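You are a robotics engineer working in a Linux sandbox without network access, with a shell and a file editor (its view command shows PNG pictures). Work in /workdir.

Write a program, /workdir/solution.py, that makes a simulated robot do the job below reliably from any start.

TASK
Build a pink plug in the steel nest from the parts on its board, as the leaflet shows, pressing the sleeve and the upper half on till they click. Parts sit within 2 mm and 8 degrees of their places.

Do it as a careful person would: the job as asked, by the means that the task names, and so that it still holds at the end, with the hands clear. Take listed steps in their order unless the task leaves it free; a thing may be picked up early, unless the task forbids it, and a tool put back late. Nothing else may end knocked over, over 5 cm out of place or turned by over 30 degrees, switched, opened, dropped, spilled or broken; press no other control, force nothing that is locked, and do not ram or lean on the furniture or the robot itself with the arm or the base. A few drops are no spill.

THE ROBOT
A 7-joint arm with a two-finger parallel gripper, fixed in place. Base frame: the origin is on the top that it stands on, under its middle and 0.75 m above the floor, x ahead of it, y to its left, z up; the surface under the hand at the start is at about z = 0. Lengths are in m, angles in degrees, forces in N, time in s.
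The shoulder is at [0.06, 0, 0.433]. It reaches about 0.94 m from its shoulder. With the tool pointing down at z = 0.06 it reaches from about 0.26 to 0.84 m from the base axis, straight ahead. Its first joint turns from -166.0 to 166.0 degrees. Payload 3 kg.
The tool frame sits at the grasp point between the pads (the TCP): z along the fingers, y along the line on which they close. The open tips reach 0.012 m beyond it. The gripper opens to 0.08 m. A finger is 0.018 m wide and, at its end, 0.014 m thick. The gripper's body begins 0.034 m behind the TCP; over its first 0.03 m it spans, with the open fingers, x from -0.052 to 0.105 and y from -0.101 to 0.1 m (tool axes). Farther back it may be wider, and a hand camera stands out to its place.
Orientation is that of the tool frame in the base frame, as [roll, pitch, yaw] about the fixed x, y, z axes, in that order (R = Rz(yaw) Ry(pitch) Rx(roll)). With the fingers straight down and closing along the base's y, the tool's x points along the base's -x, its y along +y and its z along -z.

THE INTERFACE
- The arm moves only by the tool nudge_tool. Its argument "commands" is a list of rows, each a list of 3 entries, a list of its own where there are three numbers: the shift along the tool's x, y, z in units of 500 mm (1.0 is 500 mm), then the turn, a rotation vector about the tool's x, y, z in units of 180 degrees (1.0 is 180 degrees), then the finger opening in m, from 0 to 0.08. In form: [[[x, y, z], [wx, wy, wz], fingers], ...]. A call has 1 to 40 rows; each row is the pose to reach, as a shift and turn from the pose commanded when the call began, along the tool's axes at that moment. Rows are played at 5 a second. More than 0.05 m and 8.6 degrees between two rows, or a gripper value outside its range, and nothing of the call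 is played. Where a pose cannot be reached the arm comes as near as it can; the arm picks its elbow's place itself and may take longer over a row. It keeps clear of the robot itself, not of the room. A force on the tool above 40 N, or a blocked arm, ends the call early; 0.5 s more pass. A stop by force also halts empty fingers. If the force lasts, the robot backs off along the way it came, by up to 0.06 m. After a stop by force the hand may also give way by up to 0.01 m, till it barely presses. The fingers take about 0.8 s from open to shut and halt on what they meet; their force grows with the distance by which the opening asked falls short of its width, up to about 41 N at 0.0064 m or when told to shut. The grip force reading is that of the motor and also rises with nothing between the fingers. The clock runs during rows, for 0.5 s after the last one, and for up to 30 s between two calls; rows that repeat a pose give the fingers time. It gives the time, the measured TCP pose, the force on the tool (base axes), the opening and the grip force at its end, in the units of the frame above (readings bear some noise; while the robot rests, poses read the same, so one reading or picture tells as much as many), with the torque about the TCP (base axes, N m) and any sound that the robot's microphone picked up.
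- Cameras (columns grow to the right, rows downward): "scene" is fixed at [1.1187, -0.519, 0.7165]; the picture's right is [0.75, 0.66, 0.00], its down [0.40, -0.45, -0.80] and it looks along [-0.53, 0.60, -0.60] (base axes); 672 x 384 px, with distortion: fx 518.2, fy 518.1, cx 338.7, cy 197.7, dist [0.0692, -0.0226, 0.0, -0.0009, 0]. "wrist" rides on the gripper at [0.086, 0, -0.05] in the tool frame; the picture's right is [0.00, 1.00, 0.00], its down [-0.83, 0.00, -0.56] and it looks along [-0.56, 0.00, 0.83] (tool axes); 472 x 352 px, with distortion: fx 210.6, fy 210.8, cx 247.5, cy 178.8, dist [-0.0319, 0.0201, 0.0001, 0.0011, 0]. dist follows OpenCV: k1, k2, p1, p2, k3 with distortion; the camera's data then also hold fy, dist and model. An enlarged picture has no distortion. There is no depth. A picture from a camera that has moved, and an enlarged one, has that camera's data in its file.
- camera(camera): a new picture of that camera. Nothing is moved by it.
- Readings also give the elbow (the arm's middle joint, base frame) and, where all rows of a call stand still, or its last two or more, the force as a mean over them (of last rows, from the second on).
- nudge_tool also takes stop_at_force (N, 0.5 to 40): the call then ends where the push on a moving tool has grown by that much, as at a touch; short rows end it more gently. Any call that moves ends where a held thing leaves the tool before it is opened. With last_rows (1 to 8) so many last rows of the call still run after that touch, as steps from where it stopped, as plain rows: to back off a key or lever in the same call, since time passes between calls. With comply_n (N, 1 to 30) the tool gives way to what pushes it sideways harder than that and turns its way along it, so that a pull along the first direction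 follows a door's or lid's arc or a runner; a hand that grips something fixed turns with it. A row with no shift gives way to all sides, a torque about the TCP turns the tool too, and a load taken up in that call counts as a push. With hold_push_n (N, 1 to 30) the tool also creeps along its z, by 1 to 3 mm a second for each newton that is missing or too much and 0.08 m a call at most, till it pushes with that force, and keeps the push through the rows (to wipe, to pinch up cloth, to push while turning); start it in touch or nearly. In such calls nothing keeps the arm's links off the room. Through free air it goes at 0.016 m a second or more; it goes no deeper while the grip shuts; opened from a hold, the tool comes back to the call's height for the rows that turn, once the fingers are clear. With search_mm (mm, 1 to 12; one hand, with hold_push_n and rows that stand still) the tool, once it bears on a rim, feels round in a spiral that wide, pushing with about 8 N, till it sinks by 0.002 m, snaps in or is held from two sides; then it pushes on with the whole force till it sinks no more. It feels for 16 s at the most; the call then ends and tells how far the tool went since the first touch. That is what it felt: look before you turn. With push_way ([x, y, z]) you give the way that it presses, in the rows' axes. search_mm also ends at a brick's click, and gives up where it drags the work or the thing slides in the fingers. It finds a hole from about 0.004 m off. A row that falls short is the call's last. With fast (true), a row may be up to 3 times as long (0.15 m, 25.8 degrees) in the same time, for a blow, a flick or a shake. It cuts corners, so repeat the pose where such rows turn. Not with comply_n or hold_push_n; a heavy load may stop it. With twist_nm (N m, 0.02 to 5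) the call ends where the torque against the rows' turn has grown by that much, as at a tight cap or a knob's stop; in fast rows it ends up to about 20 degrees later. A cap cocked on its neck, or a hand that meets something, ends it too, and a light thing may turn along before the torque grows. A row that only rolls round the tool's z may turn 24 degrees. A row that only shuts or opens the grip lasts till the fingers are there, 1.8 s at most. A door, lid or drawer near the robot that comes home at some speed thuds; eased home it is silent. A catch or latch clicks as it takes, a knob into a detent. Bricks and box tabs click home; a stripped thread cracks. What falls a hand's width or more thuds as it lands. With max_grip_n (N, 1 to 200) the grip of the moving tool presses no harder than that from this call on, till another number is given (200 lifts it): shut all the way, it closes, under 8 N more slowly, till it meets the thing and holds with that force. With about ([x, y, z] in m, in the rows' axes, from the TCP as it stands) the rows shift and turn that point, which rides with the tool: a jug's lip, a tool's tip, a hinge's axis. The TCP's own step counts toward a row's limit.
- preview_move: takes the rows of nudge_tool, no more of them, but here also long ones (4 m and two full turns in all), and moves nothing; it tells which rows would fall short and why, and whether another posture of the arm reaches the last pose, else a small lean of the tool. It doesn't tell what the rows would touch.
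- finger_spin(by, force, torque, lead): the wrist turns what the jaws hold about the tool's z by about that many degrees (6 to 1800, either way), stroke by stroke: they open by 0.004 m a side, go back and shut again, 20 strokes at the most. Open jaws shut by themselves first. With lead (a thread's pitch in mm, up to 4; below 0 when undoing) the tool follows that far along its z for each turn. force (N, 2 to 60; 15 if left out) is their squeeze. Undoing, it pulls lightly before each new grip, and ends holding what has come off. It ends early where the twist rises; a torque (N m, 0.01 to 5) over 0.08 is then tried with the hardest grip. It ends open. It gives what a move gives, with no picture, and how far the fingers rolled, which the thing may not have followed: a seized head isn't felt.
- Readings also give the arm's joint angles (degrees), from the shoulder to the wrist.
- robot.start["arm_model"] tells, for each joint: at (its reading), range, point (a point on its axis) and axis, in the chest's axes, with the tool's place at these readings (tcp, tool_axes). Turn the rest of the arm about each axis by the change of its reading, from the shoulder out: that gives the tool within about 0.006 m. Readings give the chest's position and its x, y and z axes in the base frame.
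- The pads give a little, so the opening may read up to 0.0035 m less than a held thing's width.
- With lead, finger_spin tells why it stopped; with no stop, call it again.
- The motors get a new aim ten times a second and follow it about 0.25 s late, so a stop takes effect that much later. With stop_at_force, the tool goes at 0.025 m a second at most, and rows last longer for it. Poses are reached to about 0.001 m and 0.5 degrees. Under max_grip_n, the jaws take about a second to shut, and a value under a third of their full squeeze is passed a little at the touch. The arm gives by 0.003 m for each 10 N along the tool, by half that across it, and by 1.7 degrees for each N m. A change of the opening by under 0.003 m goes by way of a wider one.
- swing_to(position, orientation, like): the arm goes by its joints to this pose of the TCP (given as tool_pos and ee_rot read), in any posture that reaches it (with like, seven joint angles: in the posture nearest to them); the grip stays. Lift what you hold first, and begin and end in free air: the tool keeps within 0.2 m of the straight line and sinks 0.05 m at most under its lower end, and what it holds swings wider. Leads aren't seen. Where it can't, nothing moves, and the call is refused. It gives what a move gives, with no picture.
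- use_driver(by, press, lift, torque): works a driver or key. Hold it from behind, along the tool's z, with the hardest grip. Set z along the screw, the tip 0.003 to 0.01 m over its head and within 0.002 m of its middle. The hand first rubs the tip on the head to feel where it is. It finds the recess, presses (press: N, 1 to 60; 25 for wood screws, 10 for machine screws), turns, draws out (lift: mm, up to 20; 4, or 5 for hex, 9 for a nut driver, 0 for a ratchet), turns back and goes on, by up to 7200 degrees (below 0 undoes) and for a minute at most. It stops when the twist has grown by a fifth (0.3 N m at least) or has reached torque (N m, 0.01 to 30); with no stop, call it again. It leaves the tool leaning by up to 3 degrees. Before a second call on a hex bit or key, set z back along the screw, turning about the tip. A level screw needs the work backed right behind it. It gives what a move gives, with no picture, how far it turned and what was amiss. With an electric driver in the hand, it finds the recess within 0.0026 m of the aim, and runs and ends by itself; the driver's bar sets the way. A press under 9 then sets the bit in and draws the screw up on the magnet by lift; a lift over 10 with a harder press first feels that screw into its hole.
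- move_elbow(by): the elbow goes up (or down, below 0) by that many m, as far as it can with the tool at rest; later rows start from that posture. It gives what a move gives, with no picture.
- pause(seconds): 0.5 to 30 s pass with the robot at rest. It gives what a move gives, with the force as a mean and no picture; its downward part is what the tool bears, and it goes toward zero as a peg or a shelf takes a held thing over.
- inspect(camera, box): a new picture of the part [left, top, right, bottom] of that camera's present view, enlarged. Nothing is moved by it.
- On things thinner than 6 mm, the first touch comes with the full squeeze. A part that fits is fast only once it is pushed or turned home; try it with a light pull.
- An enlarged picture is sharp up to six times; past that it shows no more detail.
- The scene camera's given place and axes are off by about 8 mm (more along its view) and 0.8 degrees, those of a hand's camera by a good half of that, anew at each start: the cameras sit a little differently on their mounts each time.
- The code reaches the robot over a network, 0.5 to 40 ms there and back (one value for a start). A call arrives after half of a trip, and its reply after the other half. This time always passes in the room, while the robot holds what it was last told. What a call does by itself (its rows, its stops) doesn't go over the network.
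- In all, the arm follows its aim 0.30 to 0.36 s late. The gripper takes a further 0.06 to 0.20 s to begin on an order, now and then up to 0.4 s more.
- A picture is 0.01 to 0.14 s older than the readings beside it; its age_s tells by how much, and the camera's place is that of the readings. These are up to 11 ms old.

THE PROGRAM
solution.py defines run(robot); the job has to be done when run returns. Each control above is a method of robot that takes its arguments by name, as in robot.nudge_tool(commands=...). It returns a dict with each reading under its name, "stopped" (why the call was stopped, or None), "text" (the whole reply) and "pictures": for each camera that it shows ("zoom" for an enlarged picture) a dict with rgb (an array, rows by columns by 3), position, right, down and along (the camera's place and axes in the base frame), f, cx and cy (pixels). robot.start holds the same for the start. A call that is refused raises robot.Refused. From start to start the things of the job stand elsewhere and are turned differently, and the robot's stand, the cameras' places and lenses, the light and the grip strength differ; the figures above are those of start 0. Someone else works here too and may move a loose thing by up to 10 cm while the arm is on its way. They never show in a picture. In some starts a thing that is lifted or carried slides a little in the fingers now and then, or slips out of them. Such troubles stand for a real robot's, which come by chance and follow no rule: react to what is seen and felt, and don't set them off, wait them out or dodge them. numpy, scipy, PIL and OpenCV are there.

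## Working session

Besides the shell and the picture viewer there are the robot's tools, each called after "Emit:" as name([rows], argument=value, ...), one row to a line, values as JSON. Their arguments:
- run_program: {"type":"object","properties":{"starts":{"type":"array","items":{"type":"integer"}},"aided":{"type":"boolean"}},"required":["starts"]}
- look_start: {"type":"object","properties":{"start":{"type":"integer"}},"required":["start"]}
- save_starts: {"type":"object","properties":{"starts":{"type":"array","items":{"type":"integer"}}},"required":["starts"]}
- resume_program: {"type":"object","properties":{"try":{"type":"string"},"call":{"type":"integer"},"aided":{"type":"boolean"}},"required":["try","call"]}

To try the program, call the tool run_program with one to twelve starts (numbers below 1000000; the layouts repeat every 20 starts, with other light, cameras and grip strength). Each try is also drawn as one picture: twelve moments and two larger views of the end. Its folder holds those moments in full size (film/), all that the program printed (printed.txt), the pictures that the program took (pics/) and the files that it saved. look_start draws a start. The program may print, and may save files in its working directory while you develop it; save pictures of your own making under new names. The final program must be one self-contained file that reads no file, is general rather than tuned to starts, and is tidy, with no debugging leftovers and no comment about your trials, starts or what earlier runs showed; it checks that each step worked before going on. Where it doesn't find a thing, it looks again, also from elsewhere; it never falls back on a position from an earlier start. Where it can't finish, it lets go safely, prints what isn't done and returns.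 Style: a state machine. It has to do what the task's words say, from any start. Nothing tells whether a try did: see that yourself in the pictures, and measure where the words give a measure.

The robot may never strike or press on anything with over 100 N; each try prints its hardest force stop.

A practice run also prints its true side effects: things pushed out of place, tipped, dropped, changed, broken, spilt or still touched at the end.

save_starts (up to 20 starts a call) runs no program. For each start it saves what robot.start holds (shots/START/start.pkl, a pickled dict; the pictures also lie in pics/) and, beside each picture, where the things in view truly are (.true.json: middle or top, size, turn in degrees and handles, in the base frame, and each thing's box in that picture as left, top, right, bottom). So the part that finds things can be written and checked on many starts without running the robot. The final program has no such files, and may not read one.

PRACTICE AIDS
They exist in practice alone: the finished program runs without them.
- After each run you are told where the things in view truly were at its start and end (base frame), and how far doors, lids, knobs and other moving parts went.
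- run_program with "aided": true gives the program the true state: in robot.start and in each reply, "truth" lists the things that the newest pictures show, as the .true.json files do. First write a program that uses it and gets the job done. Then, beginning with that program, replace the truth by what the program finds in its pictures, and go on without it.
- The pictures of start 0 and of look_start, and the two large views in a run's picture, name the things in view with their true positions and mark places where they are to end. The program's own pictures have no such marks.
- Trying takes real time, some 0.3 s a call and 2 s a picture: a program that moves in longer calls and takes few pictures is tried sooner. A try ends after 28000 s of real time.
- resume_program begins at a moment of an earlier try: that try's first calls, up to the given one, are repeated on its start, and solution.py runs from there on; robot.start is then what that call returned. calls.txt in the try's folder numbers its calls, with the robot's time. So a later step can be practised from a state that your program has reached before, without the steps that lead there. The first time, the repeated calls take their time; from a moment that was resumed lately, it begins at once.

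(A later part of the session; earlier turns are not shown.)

```bash
cd /workdir && cat src/c_fit.py
```

```text
# ---------------------------------------------------------------- pictures and edge fitting

EDGE_FLOOR, EDGE_HALF = 0.025, 0.08     # contrasts at which an edge begins to count, and counts half
READING_NOISE = (0.13, 0.13, 0.13, 0.03, 0.03, 0.03)
SEEN, SURE = 0.55, 0.7                  # shares of its edges that a thing must show

Match = namedtuple("Match", "score T support")
score_of = itemgetter(0)


class Guess:
    """A pose to be fitted, and how far it may be off along and about its own axes (0 holds it fixed)."""

    def __init__(self, T, slack=(0, 0, 0, 0, 0, 0)):
        self.T = T.copy()
        self.prior = T.copy()
        self.slack = np.array(slack, float)


class View:
    """A picture with the camera pose that came with it."""

    def __init__(self, picture):
        self.rgb = picture["rgb"].astype(np.float32) / 255
        self.image = cv2.GaussianBlur(np.sqrt(self.rgb + 0.01), (0, 0), 0.7)
        self.size = np.array(self.rgb.shape[1::-1])
        self.focal = np.array([picture["f"], picture.get("fy", picture["f"])])
        self.centre = np.array([picture["cx"], picture["cy"]])
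        self.dist = picture.get("dist", np.zeros(5))
        axes = np.array([picture["right"], picture["down"], picture["along"]]).T
        self.given = np.eye(4)
        self.given[:3, :3] = Rotation.from_matrix(axes).as_matrix()
        self.given[:3, 3] = 1000 * np.array(picture["position"])
        self.jitter = Guess(np.eye(4), READING_NOISE)

    def camera(self, mount_error):
        return self.given @ mount_error @ self.jitter.T

    def tool(self, mount_error):
        return self.camera(mount_error) @ inv(MOUNT @ mount_error)

    def pixels(self, points):
        """Projects points given in the camera's frame."""
        depth = np.maximum(points[..., 2], 1.0)
        x, y = points[..., 0] / depth, points[..., 1] / depth
        k1, k2, p1, p2, k3 = self.dist
        r2 = np.minimum(x * x + y * y, 4.0)
        k = 1 + r2 * (k1 + r2 * (k2 + r2 * k3))
        bent = (x * k + 2 * p1 * x * y + p2 * (r2 + 2 * x * x), y * k + p1 * (r2 + 2 * y * y) + 2 * p2 * x * y)
        return np.stack(bent, -1) * self.focal + self.centre

    def shows(self, uv, margin=3):
        return ((uv > margin) & (uv < self.size - 1 - margin)).all(-1)

    def sample(self, image, uv):
        uv = uv.astype(np.float32)
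        return cv2.remap(image, uv[..., 0], uv[..., 1], cv2.INTER_LINEAR, borderMode=cv2.BORDER_REPLICATE)

    def on_plane(self, image, plane, half, cell):
        """Redraws the image on the x-y plane of a pose in the camera's frame; also tells which cells it covers."""
        ticks = np.arange(-half, half + 1) * cell
        points = move(plane, np.stack([*np.meshgrid(ticks, ticks), np.zeros((len(ticks),) * 2)], -1))
        uv = self.pixels(points)
        seen = self.shows(uv, 1) & (points[..., 2] > 10)
        if seen.any():
            image = cv2.GaussianBlur(image, (0, 0), max(0.3, 0.4 * cell * self.focal[0] / np.median(points[seen, 2])))
        return self.sample(image, uv), seen

    def edge_offsets(self, uv, normal, width):
        """For each point, the offset along its normal to the likeliest edge, and that edge's weight."""
        reach = int(2.5 * width) + 3
        steps = np.arange(-reach, reach + 1)
        line = uv[:, None] + steps[None, :, None] * normal[:, None]
        tangent = normal[:, None, ::-1] * (1, -1)
        profile = sum(self.sample(self.image, line + t * tangent) for t in (-1.5, 0, 1.5)) / 3
        slope = np.linalg.norm(profile[:, 2:] - profile[:, :-2], axis=2)
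        left, mid, right = slope[:, :-2], slope[:, 1:-1], slope[:, 2:]
        peak = (mid > left) & (mid >= right) & (mid > EDGE_FLOOR)
        offset = steps[2:-2] + 0.5 * (left - right) / np.minimum(left - 2 * mid + right, -1e-6)
        weight = peak * mid / (mid + EDGE_HALF) * np.exp(-0.5 * (offset / width) ** 2)
        rows, best = np.arange(len(uv)), weight.argmax(1)
        return np.where(weight[rows, best] > 0, offset[rows, best], 0), weight[rows, best]


class Sighting:
    """A shape in a view. Its pose is in the base frame, or in the tool's if it rides with the hand.
    Hiders are the shapes that may stand in front of it, with their poses in the base frame."""

    def __init__(self, view, shape, guess, in_hand=False, hiders=()):
        self.view, self.shape, self.guess, self.in_hand, self.hiders = view, shape, guess, in_hand, hiders
        self.point = self.along = np.zeros((0, 3))

    def frame(self, mount_error):
        """The frame of its pose, seen from the camera."""
        return inv(MOUNT @ mount_error if self.in_hand else self.view.camera(mount_error))

    def select(self, mount_error, clip=True):
        """Chooses the edge points that are in sight."""
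        T = self.frame(mount_error) @ self.guess.T
        index = self.shape.edges_seen_from(inv(T)[:3, 3])
        points = move(T, self.shape.point[index])
        keep = (points[:, 2] > 10) & (self.view.shows(self.view.pixels(points)) | (not clip))
        for shape, place in self.hiders:
            local = inv(place) @ self.view.camera(mount_error)
            keep[keep] = ~shape.hides(local[:3, 3], move(local, points[keep]), grow=0.15)
        self.point, self.along = self.shape.point[index[keep]], self.shape.along[index[keep]]

    def measure(self, mount_error, width_mm):
        """Edge offsets, their weights, and their derivatives by the shape's pose and by the camera's."""
        T = self.frame(mount_error) @ self.guess.T
        q = move(T, self.point)
        uv = self.view.pixels(q)
        tangent = self.view.pixels(q + 0.05 * self.along @ T[:3, :3].T) - uv
        normal = unit(tangent)[:, ::-1] * (1, -1)
        grad = np.stack([np.sum((self.view.pixels(q + 0.01 * e) - uv) * normal, 1) for e in np.eye(3)], 1) / 0.01
        scale = self.view.focal[0] / max(10.0, np.median(q[:, 2]))
        offset, weight = self.view.edge_offsets(uv, normal, max(0.9, width_mm * scale))
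        weight *= np.minimum(1, np.linalg.norm(tangent, axis=1) / (0.025 * scale))
        local = grad @ T[:3, :3]
        by_pose = np.c_[local, np.radians(np.cross(self.point, local))]
        by_camera = -np.c_[grad, np.radians(np.cross(q, grad))]
        return offset, weight, by_pose, by_camera

    def support(self, mount_error):
        """The share of the expected edge points that lie on an edge of the picture."""
        self.select(mount_error)
        if len(self.point) < 25:
            return 0.0
        return float(np.mean(self.measure(mount_error, 0.15)[1] > 0.15))


def fit(sightings, mount, widths=(0.8, 0.5, 0.3, 0.15), jitter=False):
    """Moves the guesses until the shapes' edges meet those of the pictures. The mount error is a guess too;
    with jitter, each view's own pose may give by the noise of its reading."""
    guesses = [mount] + [s.guess for s in sightings] + [s.view.jitter for s in sightings if jitter]
    guesses = list({id(g): g for g in guesses}.values())
    columns = {id(g): 6 * i + np.arange(6) for i, g in enumerate(guesses)}
    slack = np.concatenate([g.slack for g in guesses])
    free = slack > 0
    pull = 1 / slack[free] ** 2
    for width in widths:
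        for s in sightings:
            s.select(mount.T)
        for _ in range(3):
            H, b = np.zeros((len(slack), len(slack))), np.zeros(len(slack))
            for s in sightings:
                if len(s.point) < 5:
                    continue
                offset, weight, by_pose, by_camera = s.measure(mount.T, width)
                J = np.zeros((len(offset), len(slack)))
                J[:, columns[id(mount)]], J[:, columns[id(s.guess)]] = by_camera, by_pose
                if jitter and not s.in_hand:
                    J[:, columns[id(s.view.jitter)]] = by_camera
                weight = weight * 0.1 * min(1, 0.3 / width) ** 2
                H += J.T @ (J * weight[:, None])
                b += J.T @ (weight * offset)
            drift = [inv(g.prior) @ g.T for g in guesses]
            drift = np.concatenate([np.r_[d[:3, 3], rotvec_of(d)] for d in drift])
            step = np.zeros(len(slack))
            step[free] = np.linalg.solve(H[np.ix_(free, free)] + np.diag(pull), b[free] - pull * drift[free])
            for g, d in zip(guesses, step.reshape(-1, 6)):
                g.T = g.T @ pose(d[:3], d[3:])


def slide(sighting, mount_error, trials, plane, reach, cell):
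    """Slides the shape, from each trial pose, over a plane through its middle, by up to reach either way.
    Returns the score and the pose of each trial's best match."""
    view = sighting.view
    plane_seen = sighting.frame(mount_error) @ plane
    eye = inv(plane_seen)[:3, 3]

    def cast(points):
        return (eye + (points - eye) * eye[2] / (eye[2] - points[:, 2:]))[:, :2] / cell

    stencils = []
    for T in trials:
        trial = Sighting(view, sighting.shape, Guess(T), sighting.in_hand, sighting.hiders)
        trial.select(mount_error, clip=False)
        spots = cast(move(inv(plane) @ T, trial.point))
        ahead = cast(move(inv(plane) @ T, trial.point + 0.05 * trial.along)) - spots
        stencils.append((spots, 2 * np.arctan2(ahead[:, 1], ahead[:, 0])))
    radius = min(250, int(max(np.abs(spots).max(initial=0) for spots, _ in stencils)) + 2)
    steps = int(reach / cell)
    image, seen = view.on_plane(view.image, plane_seen, radius + steps, cell)
    gx, gy = cv2.Scharr(image, -1, 1, 0) / 16, cv2.Scharr(image, -1, 0, 1) / 16
    field = np.dstack([np.sum(gy * gy - gx * gx, 2), np.sum(-2 * gx * gy, 2)])
    strength = np.sqrt(np.linalg.norm(field, axis=2, keepdims=True)) + 1e-6
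    field = cv2.GaussianBlur(field * seen[..., None] / (strength * (strength + EDGE_HALF)), (0, 0), 0.8)
    found = []
    for T, (spots, angle) in zip(trials, stencils):
        stencil = np.zeros((2 * radius + 1, 2 * radius + 1, 2), np.float32)
        cols, rows = np.clip(np.round(spots).astype(int) + radius, 0, 2 * radius).T
        np.add.at(stencil, (rows, cols), np.c_[np.cos(angle), np.sin(angle)] / max(len(angle), 50))
        _, score, _, (col, row) = cv2.minMaxLoc(cv2.matchTemplate(field.astype(np.float32), stencil, cv2.TM_CCORR))
        found.append((score, plane @ flat((col - steps) * cell, (row - steps) * cell) @ inv(plane) @ T))
    return found


def slide_together(views, mount_error, shape, trials, reach, cell):
    """Slides the shape in several views, and puts each trial where their lines of sight meet."""
    start = move(trials[0], shape.middle)
    eyes = np.array([view.camera(mount_error)[:3, 3] for view in views]) - start
    slides = [slide(Sighting(view, shape, None), mount_error, trials, pose(start), reach, cell) for view in views]
    found = []
    for T, matches in zip(trials, zip(*slides)):
        sights = unit(np.array([move(P, shape.middle) for _, P in matches]) - start - eyes)
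        across = np.eye(3) - sights[:, :, None] * sights[:, None]
        shift = np.linalg.solve(across.sum(0) + 1e-3 * np.eye(3), np.einsum("vij,vj->i", across, eyes))
        miss = np.linalg.norm(np.einsum("vij,vj->vi", across, shift - eyes))
        found.append((sum(score for score, _ in matches) - 0.03 * miss, pose(shift) @ T))
    return found


def lying(shape, rests, spot):
    """The shape with its middle on the spot, in each of its rests and turned every way."""
    return [flat(*spot, yaw) @ rest @ pose(-shape.middle) for rest in rests for yaw in range(0, 360, 10)]


def identify(views, mount_error, shape, rests, spot, hiders):
    """The match in which the shape, lying near the spot, explains the views best.
    What the hiders cover counts half as missing, so that a known thing is not taken for the shape."""
    def fitted(T):
        guess = Guess(T, (4, 4, 4, 15, 15, 15))
        whole = [Sighting(view, shape, guess) for view in views]
        fit(whole, Guess(mount_error), (1.5, 0.8, 0.5, 0.3, 0.15), jitter=True)
        shown = [Sighting(view, shape, guess, hiders=hiders) for view in views]
        hits = sum(s.support(mount_error) * len(s.point) for s in shown)
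        count = max(1, sum(len(s.point) for s in whole + shown) / 2)
        return Match(hits - 0.35 * count, guess.T, hits / count)

    def leaning(T, step):
        leans = [turned(T, (step * x, step * y, 0), shape.middle) for x, y in product(range(-2, 3), repeat=2)]
        return best_of(slide_together(views, mount_error, shape, leans, 4, 0.4), 2)

    best = Match(-np.inf, None, 0)
    for height in (0, 12, 24):
        trials = lying(shape, rests, spot + (0, 0, height))
        seeds = best_of(slide_together(views, mount_error, shape, trials, 20, 0.6), 6, angle=40)
        best = max([best] + [fitted(T) for seed in seeds for T in (seed, leaning(seed, 15)[0])], key=score_of)
        overturned = turned(best.T, 180 * best.T[:3, 1], shape.middle)
        best = max([best] + [fitted(T) for T in leaning(best.T, 5) + leaning(overturned, 5)], key=score_of)
        if best.support > SURE:
            break
    return best


def yellow_spots(view, mount_error, plane, reach):
    """Where on the plane small things lie that are yellower than what is round them, and by how much."""
    _, green, blue = np.moveaxis(view.rgb, 2, 0)
    tint, seen = view.on_plane((green - blue) / (green + blue + 0.3), inv(view.camera(mount_error)) @ plane, reach, 1.0)
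    tint = cv2.GaussianBlur(cv2.morphologyEx(tint, cv2.MORPH_TOPHAT, np.ones((15, 15))), (0, 0), 1.5)
    peaks = np.argwhere((tint == cv2.dilate(tint, np.ones((9, 9)))) & (tint > 0.07) & seen)
    return [(tint[row, col], plane @ flat(col - reach, row - reach)) for row, col in peaks]


def board_candidates(view, cell=4.0):
    """Where a wooden board with a steel plate in its middle may lie on the dark cloth, with scores."""
    middle, half, radius = flat(350, 0, BOARD_THICK), int(850 / cell), int(215 / cell)
    red, green, blue = np.moveaxis(view.rgb + 0.02, 2, 0)
    total = red + green + blue
    wood = np.clip((green - blue) / total, -0.02, 0.09) - 1.5 * np.clip((red - green) / total - 0.12, 0, 0.06)
    image, seen = view.on_plane(wood.astype(np.float32), inv(view.given) @ middle, half, cell)
    seen = seen.astype(np.float32)
    image *= seen
    x, y = np.meshgrid(*[np.arange(-radius, radius + 1) * cell] * 2)
    found = []
    for yaw in range(-90, 90, 5):
        u, v = np.abs(move(flat(yaw=-yaw), np.dstack([x, y, 0 * x]))[..., :2]).transpose(2, 0, 1)
        area = ((u < 185) & (v < 100)).astype(np.float32)
        board = ((u < 160) & (v < 75) & ((u > 52) | (v > 42))).astype(np.float32)
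        n, nb, s, ss, sb = (cv2.matchTemplate(a, b, cv2.TM_CCORR) for a, b in (
            (seen, area), (seen, board), (image, area), (image * image, area), (image, board)))
        n = np.maximum(n, 1)
        spread = np.maximum(ss - s * s / n, 1e-4 * n) * np.maximum(nb - nb * nb / n, 1)
        score = (sb - s * nb / n) / np.sqrt(spread) * n / area.sum()
        _, best, _, (col, row) = cv2.minMaxLoc(score)
        found.append((best, middle @ flat((col + radius - half) * cell, (row + radius - half) * cell, 0, yaw)))
    return found


def best_of(found, count=1, distance=np.inf, angle=0.0):
    """The best poses of (score, pose) pairs, leaving out those within the distance and the angle of a better one."""
    kept = []
    for _, T in sorted(found, key=score_of, reverse=True):
        steps = [inv(other) @ T for other in kept]
        if len(kept) < count and all(np.linalg.norm(s[:3, 3]) > distance or angle_of(s) > angle for s in steps):
            kept.append(T)
    return kept
```

```bash
cd /workdir && cat src/e_plan.py src/z_debug.py src/x_slip.py
```

```text
# ---------------------------------------------------------------- the parts and how to take hold of them

# The part's axis that the fingers close along, the point between them, the width there, how far the tips reach
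# beyond that point, and how high over its seat the part may be let go (below 0: it cannot be put in so).
Hold = namedtuple("Hold", "axis centre width bite leeway")
Grasp = namedtuple("Grasp", "cost tool hold opening direct")

LOWER_HOLDS = (Hold(0, (0, 4, RIM / 2), 27.3, 2.45, 2.0), Hold(1, (0, 0, RIM / 2), 42.7, -1.0, 9.0))
UPPER_HOLDS = (Hold(0, (0, 4, RIM / 2), 27.3, 2.45, 1.0), Hold(1, (0, 0, RIM / 2), 42.7, -1.0, 2.5))
PIN_HOLDS = (Hold(1, (0, 0.2, 5.82), 29.0, 1.3, 2.3), Hold(0, (0, -10.3, 3.3), 5.8, 1.8, -1),
             Hold(2, (0, -10.3, 4.8), 9.6, 1.4, -1))
SLEEVE_HOLDS = (Hold(1, (0, 0, 0), 23.0, -1.8, 0.0), Hold(0, (0, 0, 0), 9.8, 2.5, -1))
PIN_DROOP = pose(rotvec=(-7, 0, 0))


def rolled(*angles):
    return [pose(rotvec=(0, angle, 0)) for angle in angles]


@dataclass(eq=False)
class Part:
    """A part of the plug, and how far the work on it has come."""

    name: str
    shape: Shape
    home: np.ndarray            # its place on the board, in the nest's frame
    seat: np.ndarray            # its place in the plug, in the lower half's frame
    rests: list                 # the ways in which it can lie, the right one first
    holds: tuple
    grip: float
    lift: float                 # how high over the seat it is lined up
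    slack: tuple                # and how closely
    force: float = 3            # the hardest press on it
    clicks: bool = False
    twins: tuple = (np.eye(4),)     # the turns that leave it the same
    T: np.ndarray = None        # its pose when last seen on the table
    held: np.ndarray = None     # its pose in the tool frame while the fingers hold it
    hold: Hold = None
    at_home: bool = True
    pushed: bool = False
    seated: bool = False
    troubles: int = 0
    grasps: int = 0

    def righted(self, T, up):
        """Of the poses that are the same as T, the one whose z points most nearly that way."""
        return max((T @ twin for twin in self.twins), key=lambda P: P[:3, 2] @ up)


def kit():
    """The parts in the leaflet's order."""
    pin_rests = [PIN_DROOP @ roll for roll in rolled(0, 90, -90)] + rolled(180)
    pins = [Part(f"{which} pin", PIN, flat(x, -34.9, STAND_HIGH), flat(side * POCKET_X, 22.2, 2.1), pin_rests,
                 PIN_HOLDS, grip=15, lift=lift, slack=(0.17, 0.4, 0.7))
            for which, x, side, lift in (("first", 96, 1, 5), ("second", 138, -1, 6))]
    lower = Part("lower half", LOWER, flat(-115, -26.4, STAND_HIGH), np.eye(4), rolled(0, 35, -35, 180),
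                 LOWER_HOLDS, grip=20, lift=17, slack=(0.4, 0.4, 1.0))
    sleeve = Part("sleeve", SLEEVE, flat(115, 34.2, 14.75), flat(0, -28.8, RIM), rolled(0),
                  SLEEVE_HOLDS, grip=15, lift=7, slack=(0.4, 0.25, 0.7), force=15, clicks=True,
                  twins=rolled(0, 90, 180, 270))
    upper = Part("upper half", UPPER, flat(-115, 38.4, STAND_HIGH + RIM) @ FLIP, flat(0, 0, 2 * RIM) @ FLIP,
                 rolled(180, 145, -145, 0), UPPER_HOLDS, grip=20, lift=8, slack=(0.3, 0.3, 0.7), force=28, clicks=True)
    return [lower, *pins, sleeve, upper]


def grid(xs, ys, zs):
    return np.array(list(product(xs, ys, zs)), float)


FINGER_POINTS = np.vstack([FINGER.point[::3], grid(np.linspace(-4.5, 4.5, 6), np.linspace(0, 14.3, 9), [TIP])])
BODY_POINTS = np.vstack([grid(np.linspace(-52, 105, 42), np.linspace(-101, 100, 52), [-34]),
                         grid([-52, 105], np.linspace(-101, 100, 26), np.linspace(-100, -40, 7)),
                         prism(ring(52), -270, -200)])
FAR_END = 195.0     # the leaflet stands beyond the board's far end; no part of the hand goes farther than this
TURN_END = 35.0     # the hand is free to turn as far out as this


def hand_points(*gaps):
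    return np.vstack([BODY_POINTS] + [move(F, FINGER_POINTS) for gap in gaps for F in finger_poses(gap)])


class Relief:
    """How high things stand on each spot of the board and round it."""

    CELL, HALF = 0.5, 360

    def __init__(self, board, things, margin):
        self.board, self.frame = board, inv(board)
        self.height = np.full((int(2 * self.HALF / self.CELL) + 1,) * 2, -BOARD_THICK, np.float32)
        pieces = [move(self.frame @ T, piece) for shape, T in things for piece in shape.pieces]
        for piece in sorted(pieces, key=lambda p: p[:, 2].max()):
            cv2.fillConvexPoly(self.height, cv2.convexHull(self.cells(piece)), float(piece[:, 2].max()))
        size = 2 * int(margin / self.CELL) + 1
        self.height = cv2.dilate(self.height, np.ones((size, size), np.uint8))

    def cells(self, points):
        return np.round((np.clip(points[:, :2], -self.HALF, self.HALF) + self.HALF) / self.CELL).astype(np.int32)

    def gaps(self, T, points):
        """How far each point of something with this pose could go down."""
        points = move(self.frame @ T, points)
        cols, rows = self.cells(points).T
        return points[:, 2] - self.height[rows, cols]

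    def overhang(self, tool):
        return move(self.frame @ tool, BODY_POINTS)[:, 0].max() - FAR_END

    def allows(self, tool):
        return self.overhang(tool) < 0 and -135 < heading(tool) < 195


def bite_of(held, hold):
    """How far the finger tips reach beyond the less well covered of the hold's two ends."""
    ends = move(held, np.array(hold.centre) + np.outer((1, -1), np.eye(3)[hold.axis]) * hold.width / 2)
    return np.min(np.interp(np.abs(ends[:, 0]), (4.5, 7.55, 8.8), (TIP, 10.95, 0)) - ends[:, 2])


def stand_off(held, hold, seat, relief):
    """How high over its seat the held part is when the fingers come to rest on something."""
    return max(0.0, -relief.gaps(seat @ inv(held), hand_points(hold.width, hold.width + 6)).min())


def insertable(held, hold, seat, relief):
    """Tells whether a part can be put on its seat as it is held."""
    tool = seat @ inv(held)
    return (abs(held[1, hold.axis]) > 0.995 and tilt_of(tool @ FLIP) < 24 and relief.allows(tool)
            and bite_of(held, hold) > hold.bite - 1.5 and stand_off(held, hold, seat, relief) <= hold.leeway)


def hand_frames(part, T, hold):
    """Frames of the hand at the hold's centre, and what each costs for leaning or for closing askew."""
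    axis, centre = T[:3, hold.axis], move(T, hold.centre)
    slope = np.degrees(np.arcsin(min(1, abs(axis[2]))))
    if slope > 45:
        return
    for side, share in product((1, -1), (1, 0.6, 0) if slope > 2 else (1,)):
        y = unit(side * axis * (1, 1, share))
        z = unit(y[2] * y - (0, 0, 1))
        level = framed(np.cross(y, z), z, centre)
        down = (inv(level) @ T @ inv(part.home))[:3, 2] * -1
        own = np.degrees(np.arctan2(down[0], down[2]))
        for lean in {-20, -10, 0, 10, 20, 30, 40, float(np.clip(own, -20, 40))}:
            yield level @ rolled(lean)[0], abs(lean) / 20 + abs(lean - own) / 8 + slope * (1 - share) / 4


def grasps(part, T, seat, wide, tight):
    """The ways to take the part from where it lies, the best first."""
    found = []
    for rank, hold in enumerate(part.holds):
        hands = {spare: hand_points(hold.width, hold.width + spare) for spare in (10, 5)}
        for frame, cost in hand_frames(part, T, hold):
            if not wide.allows(frame):
                continue
            cost += abs(heading(frame) - 20) / 100 + 3 * rank + max(0, wide.overhang(frame) + 25) / 12
            for shift, spare in product((0, 4, -4), hands):
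                extra = abs(shift) / 3 + (10 - spare) / 3
                tool = frame @ flat(shift, 0, hold.bite - TIP)
                if (not shift and insertable(inv(tool) @ T, hold, seat, tight)
                        and wide.gaps(tool, hands[spare]).min() > 0.8):
                    found.append(Grasp(cost + extra, tool, hold, hold.width + spare, True))
                tool = frame @ flat(shift, 0, 3.5 - TIP)
                room = wide.gaps(tool, hands[spare]).min()
                bite = bite_of(inv(raised(tool, max(0, -room))) @ T, hold)
                if bite > 0.2:
                    tool = raised(tool, max(0, np.clip(bite - 1.5, -0.7, 0.9) - room))
                    found.append(Grasp(20 + cost + extra - min(bite, 3), tool, hold, hold.width + spare, False))
    return sorted(found, key=lambda g: g.cost)


def places(part, stands, wide):
    """Poses of the hand in which the held part may be let go, with the part's pose after that; the best first."""
    rest = part.rests[0]
    rest = flat(z=-move(rest, part.shape.corners)[:, 2].min()) @ rest
    apron = np.vstack([part.shape.point[::8] + shift for shift in grid((-2, 2), (-2, 2), [0])])
    apron = move(rest, apron) * (1, 1, 0)
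    spots = [(0.0, wide.board @ stand, False) for stand in stands]
    for x, y, yaw in product(range(-140, 141, 4), range(-52, 53, 4), range(0, 360, 45)):
        spot = wide.board @ flat(x, y, 0, yaw)
        if np.abs(wide.gaps(spot, apron)).max() < 0.5:
            spots.append((5 + abs(x) / 50 + (yaw != 0), spot @ rest, True))
    hand = hand_points(part.hold.width, part.hold.width + 6)
    found = []
    for cost, P, may_lean in spots:
        lean = rotvec_of(P @ inv(part.held) @ FLIP @ flat(yaw=-yaw_of(P @ inv(part.held) @ FLIP)))
        angle = np.linalg.norm(lean)
        for left in {0.0, min(angle, 10), min(angle, 20), angle} if may_lean and angle > 20 else {0.0}:
            leaning = turned(P, -left * unit(lean), part.shape.middle)
            if may_lean:
                leaning = raised(leaning, -wide.gaps(leaning, part.shape.corners).min())
            tool = leaning @ inv(part.held)
            if angle - left < 62 and wide.allows(tool):
                drop = max(0.0, 0.8 - wide.gaps(tool, hand).min())
                if drop < (40 if may_lean else 1.5):
                    found.append((cost + drop + (left / 2 if left <= 20 else 60), raised(tool, drop), P))
    return sorted(found, key=lambda f: f[0])
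# ---- development harness (not part of the final program)
import pickle, builtins, time, traceback
LOG=open('log.txt','w')
def log(*a): builtins.print(*a,file=LOG,flush=True)
def print(*a): log('!!',*a); builtins.print(*a)
np.set_printoptions(suppress=True,linewidth=200)
def show(T): return np.round(np.r_[T[:3,3],rotvec_of(T)],2)
NAMES=('lower plug half','terminal pin','cord sleeve','upper plug half','steel plug nest','plug work board')
NAME={id(LOWER):'low',id(UPPER):'up',id(PIN):'pin',id(SLEEVE):'slv',id(NEST):'nest'}
class Spy:
    def __init__(s,r): s.r=r; s.start=r.start; s.Refused=r.Refused; s.n=0; s.known={}; s.t=0; s.last=r.start
    def __getattr__(s,name):
        def f(**k):
            rep=getattr(s.r,name)(**k); s.n+=1; s.t=rep.get('t',s.t); s.truth=rep.get('truth',getattr(s,'truth',None))
            if name=='nudge_tool':
                s.last=rep
                if rep.get('stopped') or rep.get('heard') or np.linalg.norm(rep['ft_force'])>2.6:
                    log('      call',s.n,s.t,'F',rep.get('mean force',rep['ft_force']),'z',rep['tool_pos'][2],'gap',rep['finger_gap'],rep.get('heard'),(rep.get('stopped') or '')[:60])
                for a,b in rep.items():
                    if 'out of reach' in a: log('      SHORT call',s.n,str(b)[:120],rep['tool_pos'],rep['joint angles'])
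            if name=='preview_move' and rep.get('would fall short'): log('      preview',str(rep['would fall short'])[:110])
            return rep
        return f
N=[0]
def overlay(name,s,mount,scale=1.5):
    v=s.view
    im=cv2.resize((v.rgb[:,:,::-1]*255).astype(np.uint8),None,fx=scale,fy=scale,interpolation=cv2.INTER_CUBIC)
    s.select(mount)
    if len(s.point)>=5:
        uv=v.pixels(move(s.frame(mount)@s.guess.T,s.point)); off,w,_,_=s.measure(mount,0.15)
        for p,k in zip(uv,w): cv2.circle(im,tuple(((p+0.5)*scale*16-8).astype(int)),14,(0,255,0) if k>0.15 else (255,0,0),-1,cv2.LINE_AA,4)
    N[0]+=1; cv2.putText(im,f'{N[0]} {name}',(5,25),0,0.8,(0,0,255),2); cv2.imwrite(f'o{N[0]:03d}_{name}.jpg',im); return N[0]
JOB=[None]
def wrap(cls,name,after=None,before=None):
    f=getattr(cls,name)
    def g(s,*a,**k):
        if before: before(s,*a,**k)
        r=f(s,*a,**k)
        if after: after(s,r,*a,**k)
        return r
    setattr(cls,name,g)
def after_see(j,r,view,shape,T,*a,**k):
    n=overlay(NAME[id(shape)],Sighting(view,shape,Guess(r[0]),hiders=j.hiders(view,shape,T)),j.arm.M)
    log('    see',n,NAME[id(shape)],show(inv(j.nest)@r[0]),round(r[1],2))
def after_held(j,r,view):
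    s=Sighting(view,j.part.shape,Guess(j.part.held),True,j.arm.fingers(view)); n=overlay('held',s,j.arm.M)
    log('    held',n,show(inv(j._h)@j.part.held),round(s.support(j.arm.M),2),'bite',round(bite_of(j.part.held,j.part.hold),2),'gap',round(j.arm.gap,1),
        'vs seat',show(inv(j.seat_seen)@view.tool(j.arm.M)@j.part.held) if j.state=='align' else '')
wrap(Job,'see',after_see)
wrap(Job,'see_held',after_held,lambda j,v:setattr(j,'_h',j.part.held.copy()))
wrap(Job,'choose_grasp',lambda j,g:log('    grasp',round(g.cost,1),'axis',g.hold.axis,'direct',g.direct,'open',g.opening,show(inv(j.nest)@g.tool@FLIP)))
wrap(Job,'let_go',None,lambda j:log('    let go at',show(inv(j.nest)@j.arm.T@j.part.held),'vs seat',None if j.seat_seen is None else show(inv(j.seat_seen)@j.arm.T@j.part.held),j.arm.force,j.arm.clicked))
wrap(Arm,'settle',lambda a,r,T,sl:log('    settle',a.robot.n-a._n,(inv(T)@a.T)[:3,3].round(2)),lambda a,*x:setattr(a,'_n',a.robot.n))
wrap(Job,'calibrate',lambda j,r:log('    mount',show(j.arm.M),'nest',show(j.nest)))
def after_examine(j,r,spot):
    log('    examine',move(inv(j.nest),spot).round(),'->',show(inv(j.nest)@r.T),'tilt',round(tilt_of(r.T@inv(j.part.home))),round(r.score),round(r.support,2))
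wrap(Job,'examine',after_examine)
def before_state(name):
    def f(j):
        j.state=name; JOB[0]=j
        log(f'{name} [{j.part.name}] call {j.robot.n} t {j.robot.t} cpu {time.process_time():.0f}')
    return f
for _n in 'survey calibrate approach search grasp carry set_down align insert push_home check recover give_up leave'.split():
    wrap(Job,_n,None,before_state(_n))
_run=run
EXTRA=[]
def run(robot):
    _run(Spy(robot))
    for f in EXTRA: f(JOB[0])
RNG=[None]; DONE=set(); P_DROP=0.6; LEANS=[0,0,25,40]
_carry=Job.carry
def carry(j):
    a,part=j.arm,j.part
    if RNG[0] is None: RNG[0]=np.random.default_rng(int(j.robot.start['pictures']['scene']['rgb'].sum())%100000)
    rng=RNG[0]
    if part.name not in DONE:
        DONE.add(part.name)
        if rng.random()<P_DROP:
            tool=j.over(j.seat()@inv(part.held)); start=a.aim
            s=rng.uniform(0,0.3) if rng.random()<0.4 else rng.uniform(0.3,1.0)
            lean=rng.choice(LEANS) if part.shape is PIN else 0
            T=j.over(pose((tool-start)[:3,3]*s*(1,1,0)+np.r_[rng.normal(0,5,2),0])@start@pose(rotvec=(0,lean,0)))
            if not j.relief(1).allows(T) or not a.reaches(T): T=start
            a.go(T); a.grip(part.hold.width+10); a.go(raised(a.aim,10)); a.grip(0)
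            log('DROP',part.name,round(s,2),lean,(inv(j.nest)@a.T)[:3,3].round())
    return _carry(j)
Job.carry=carry
```

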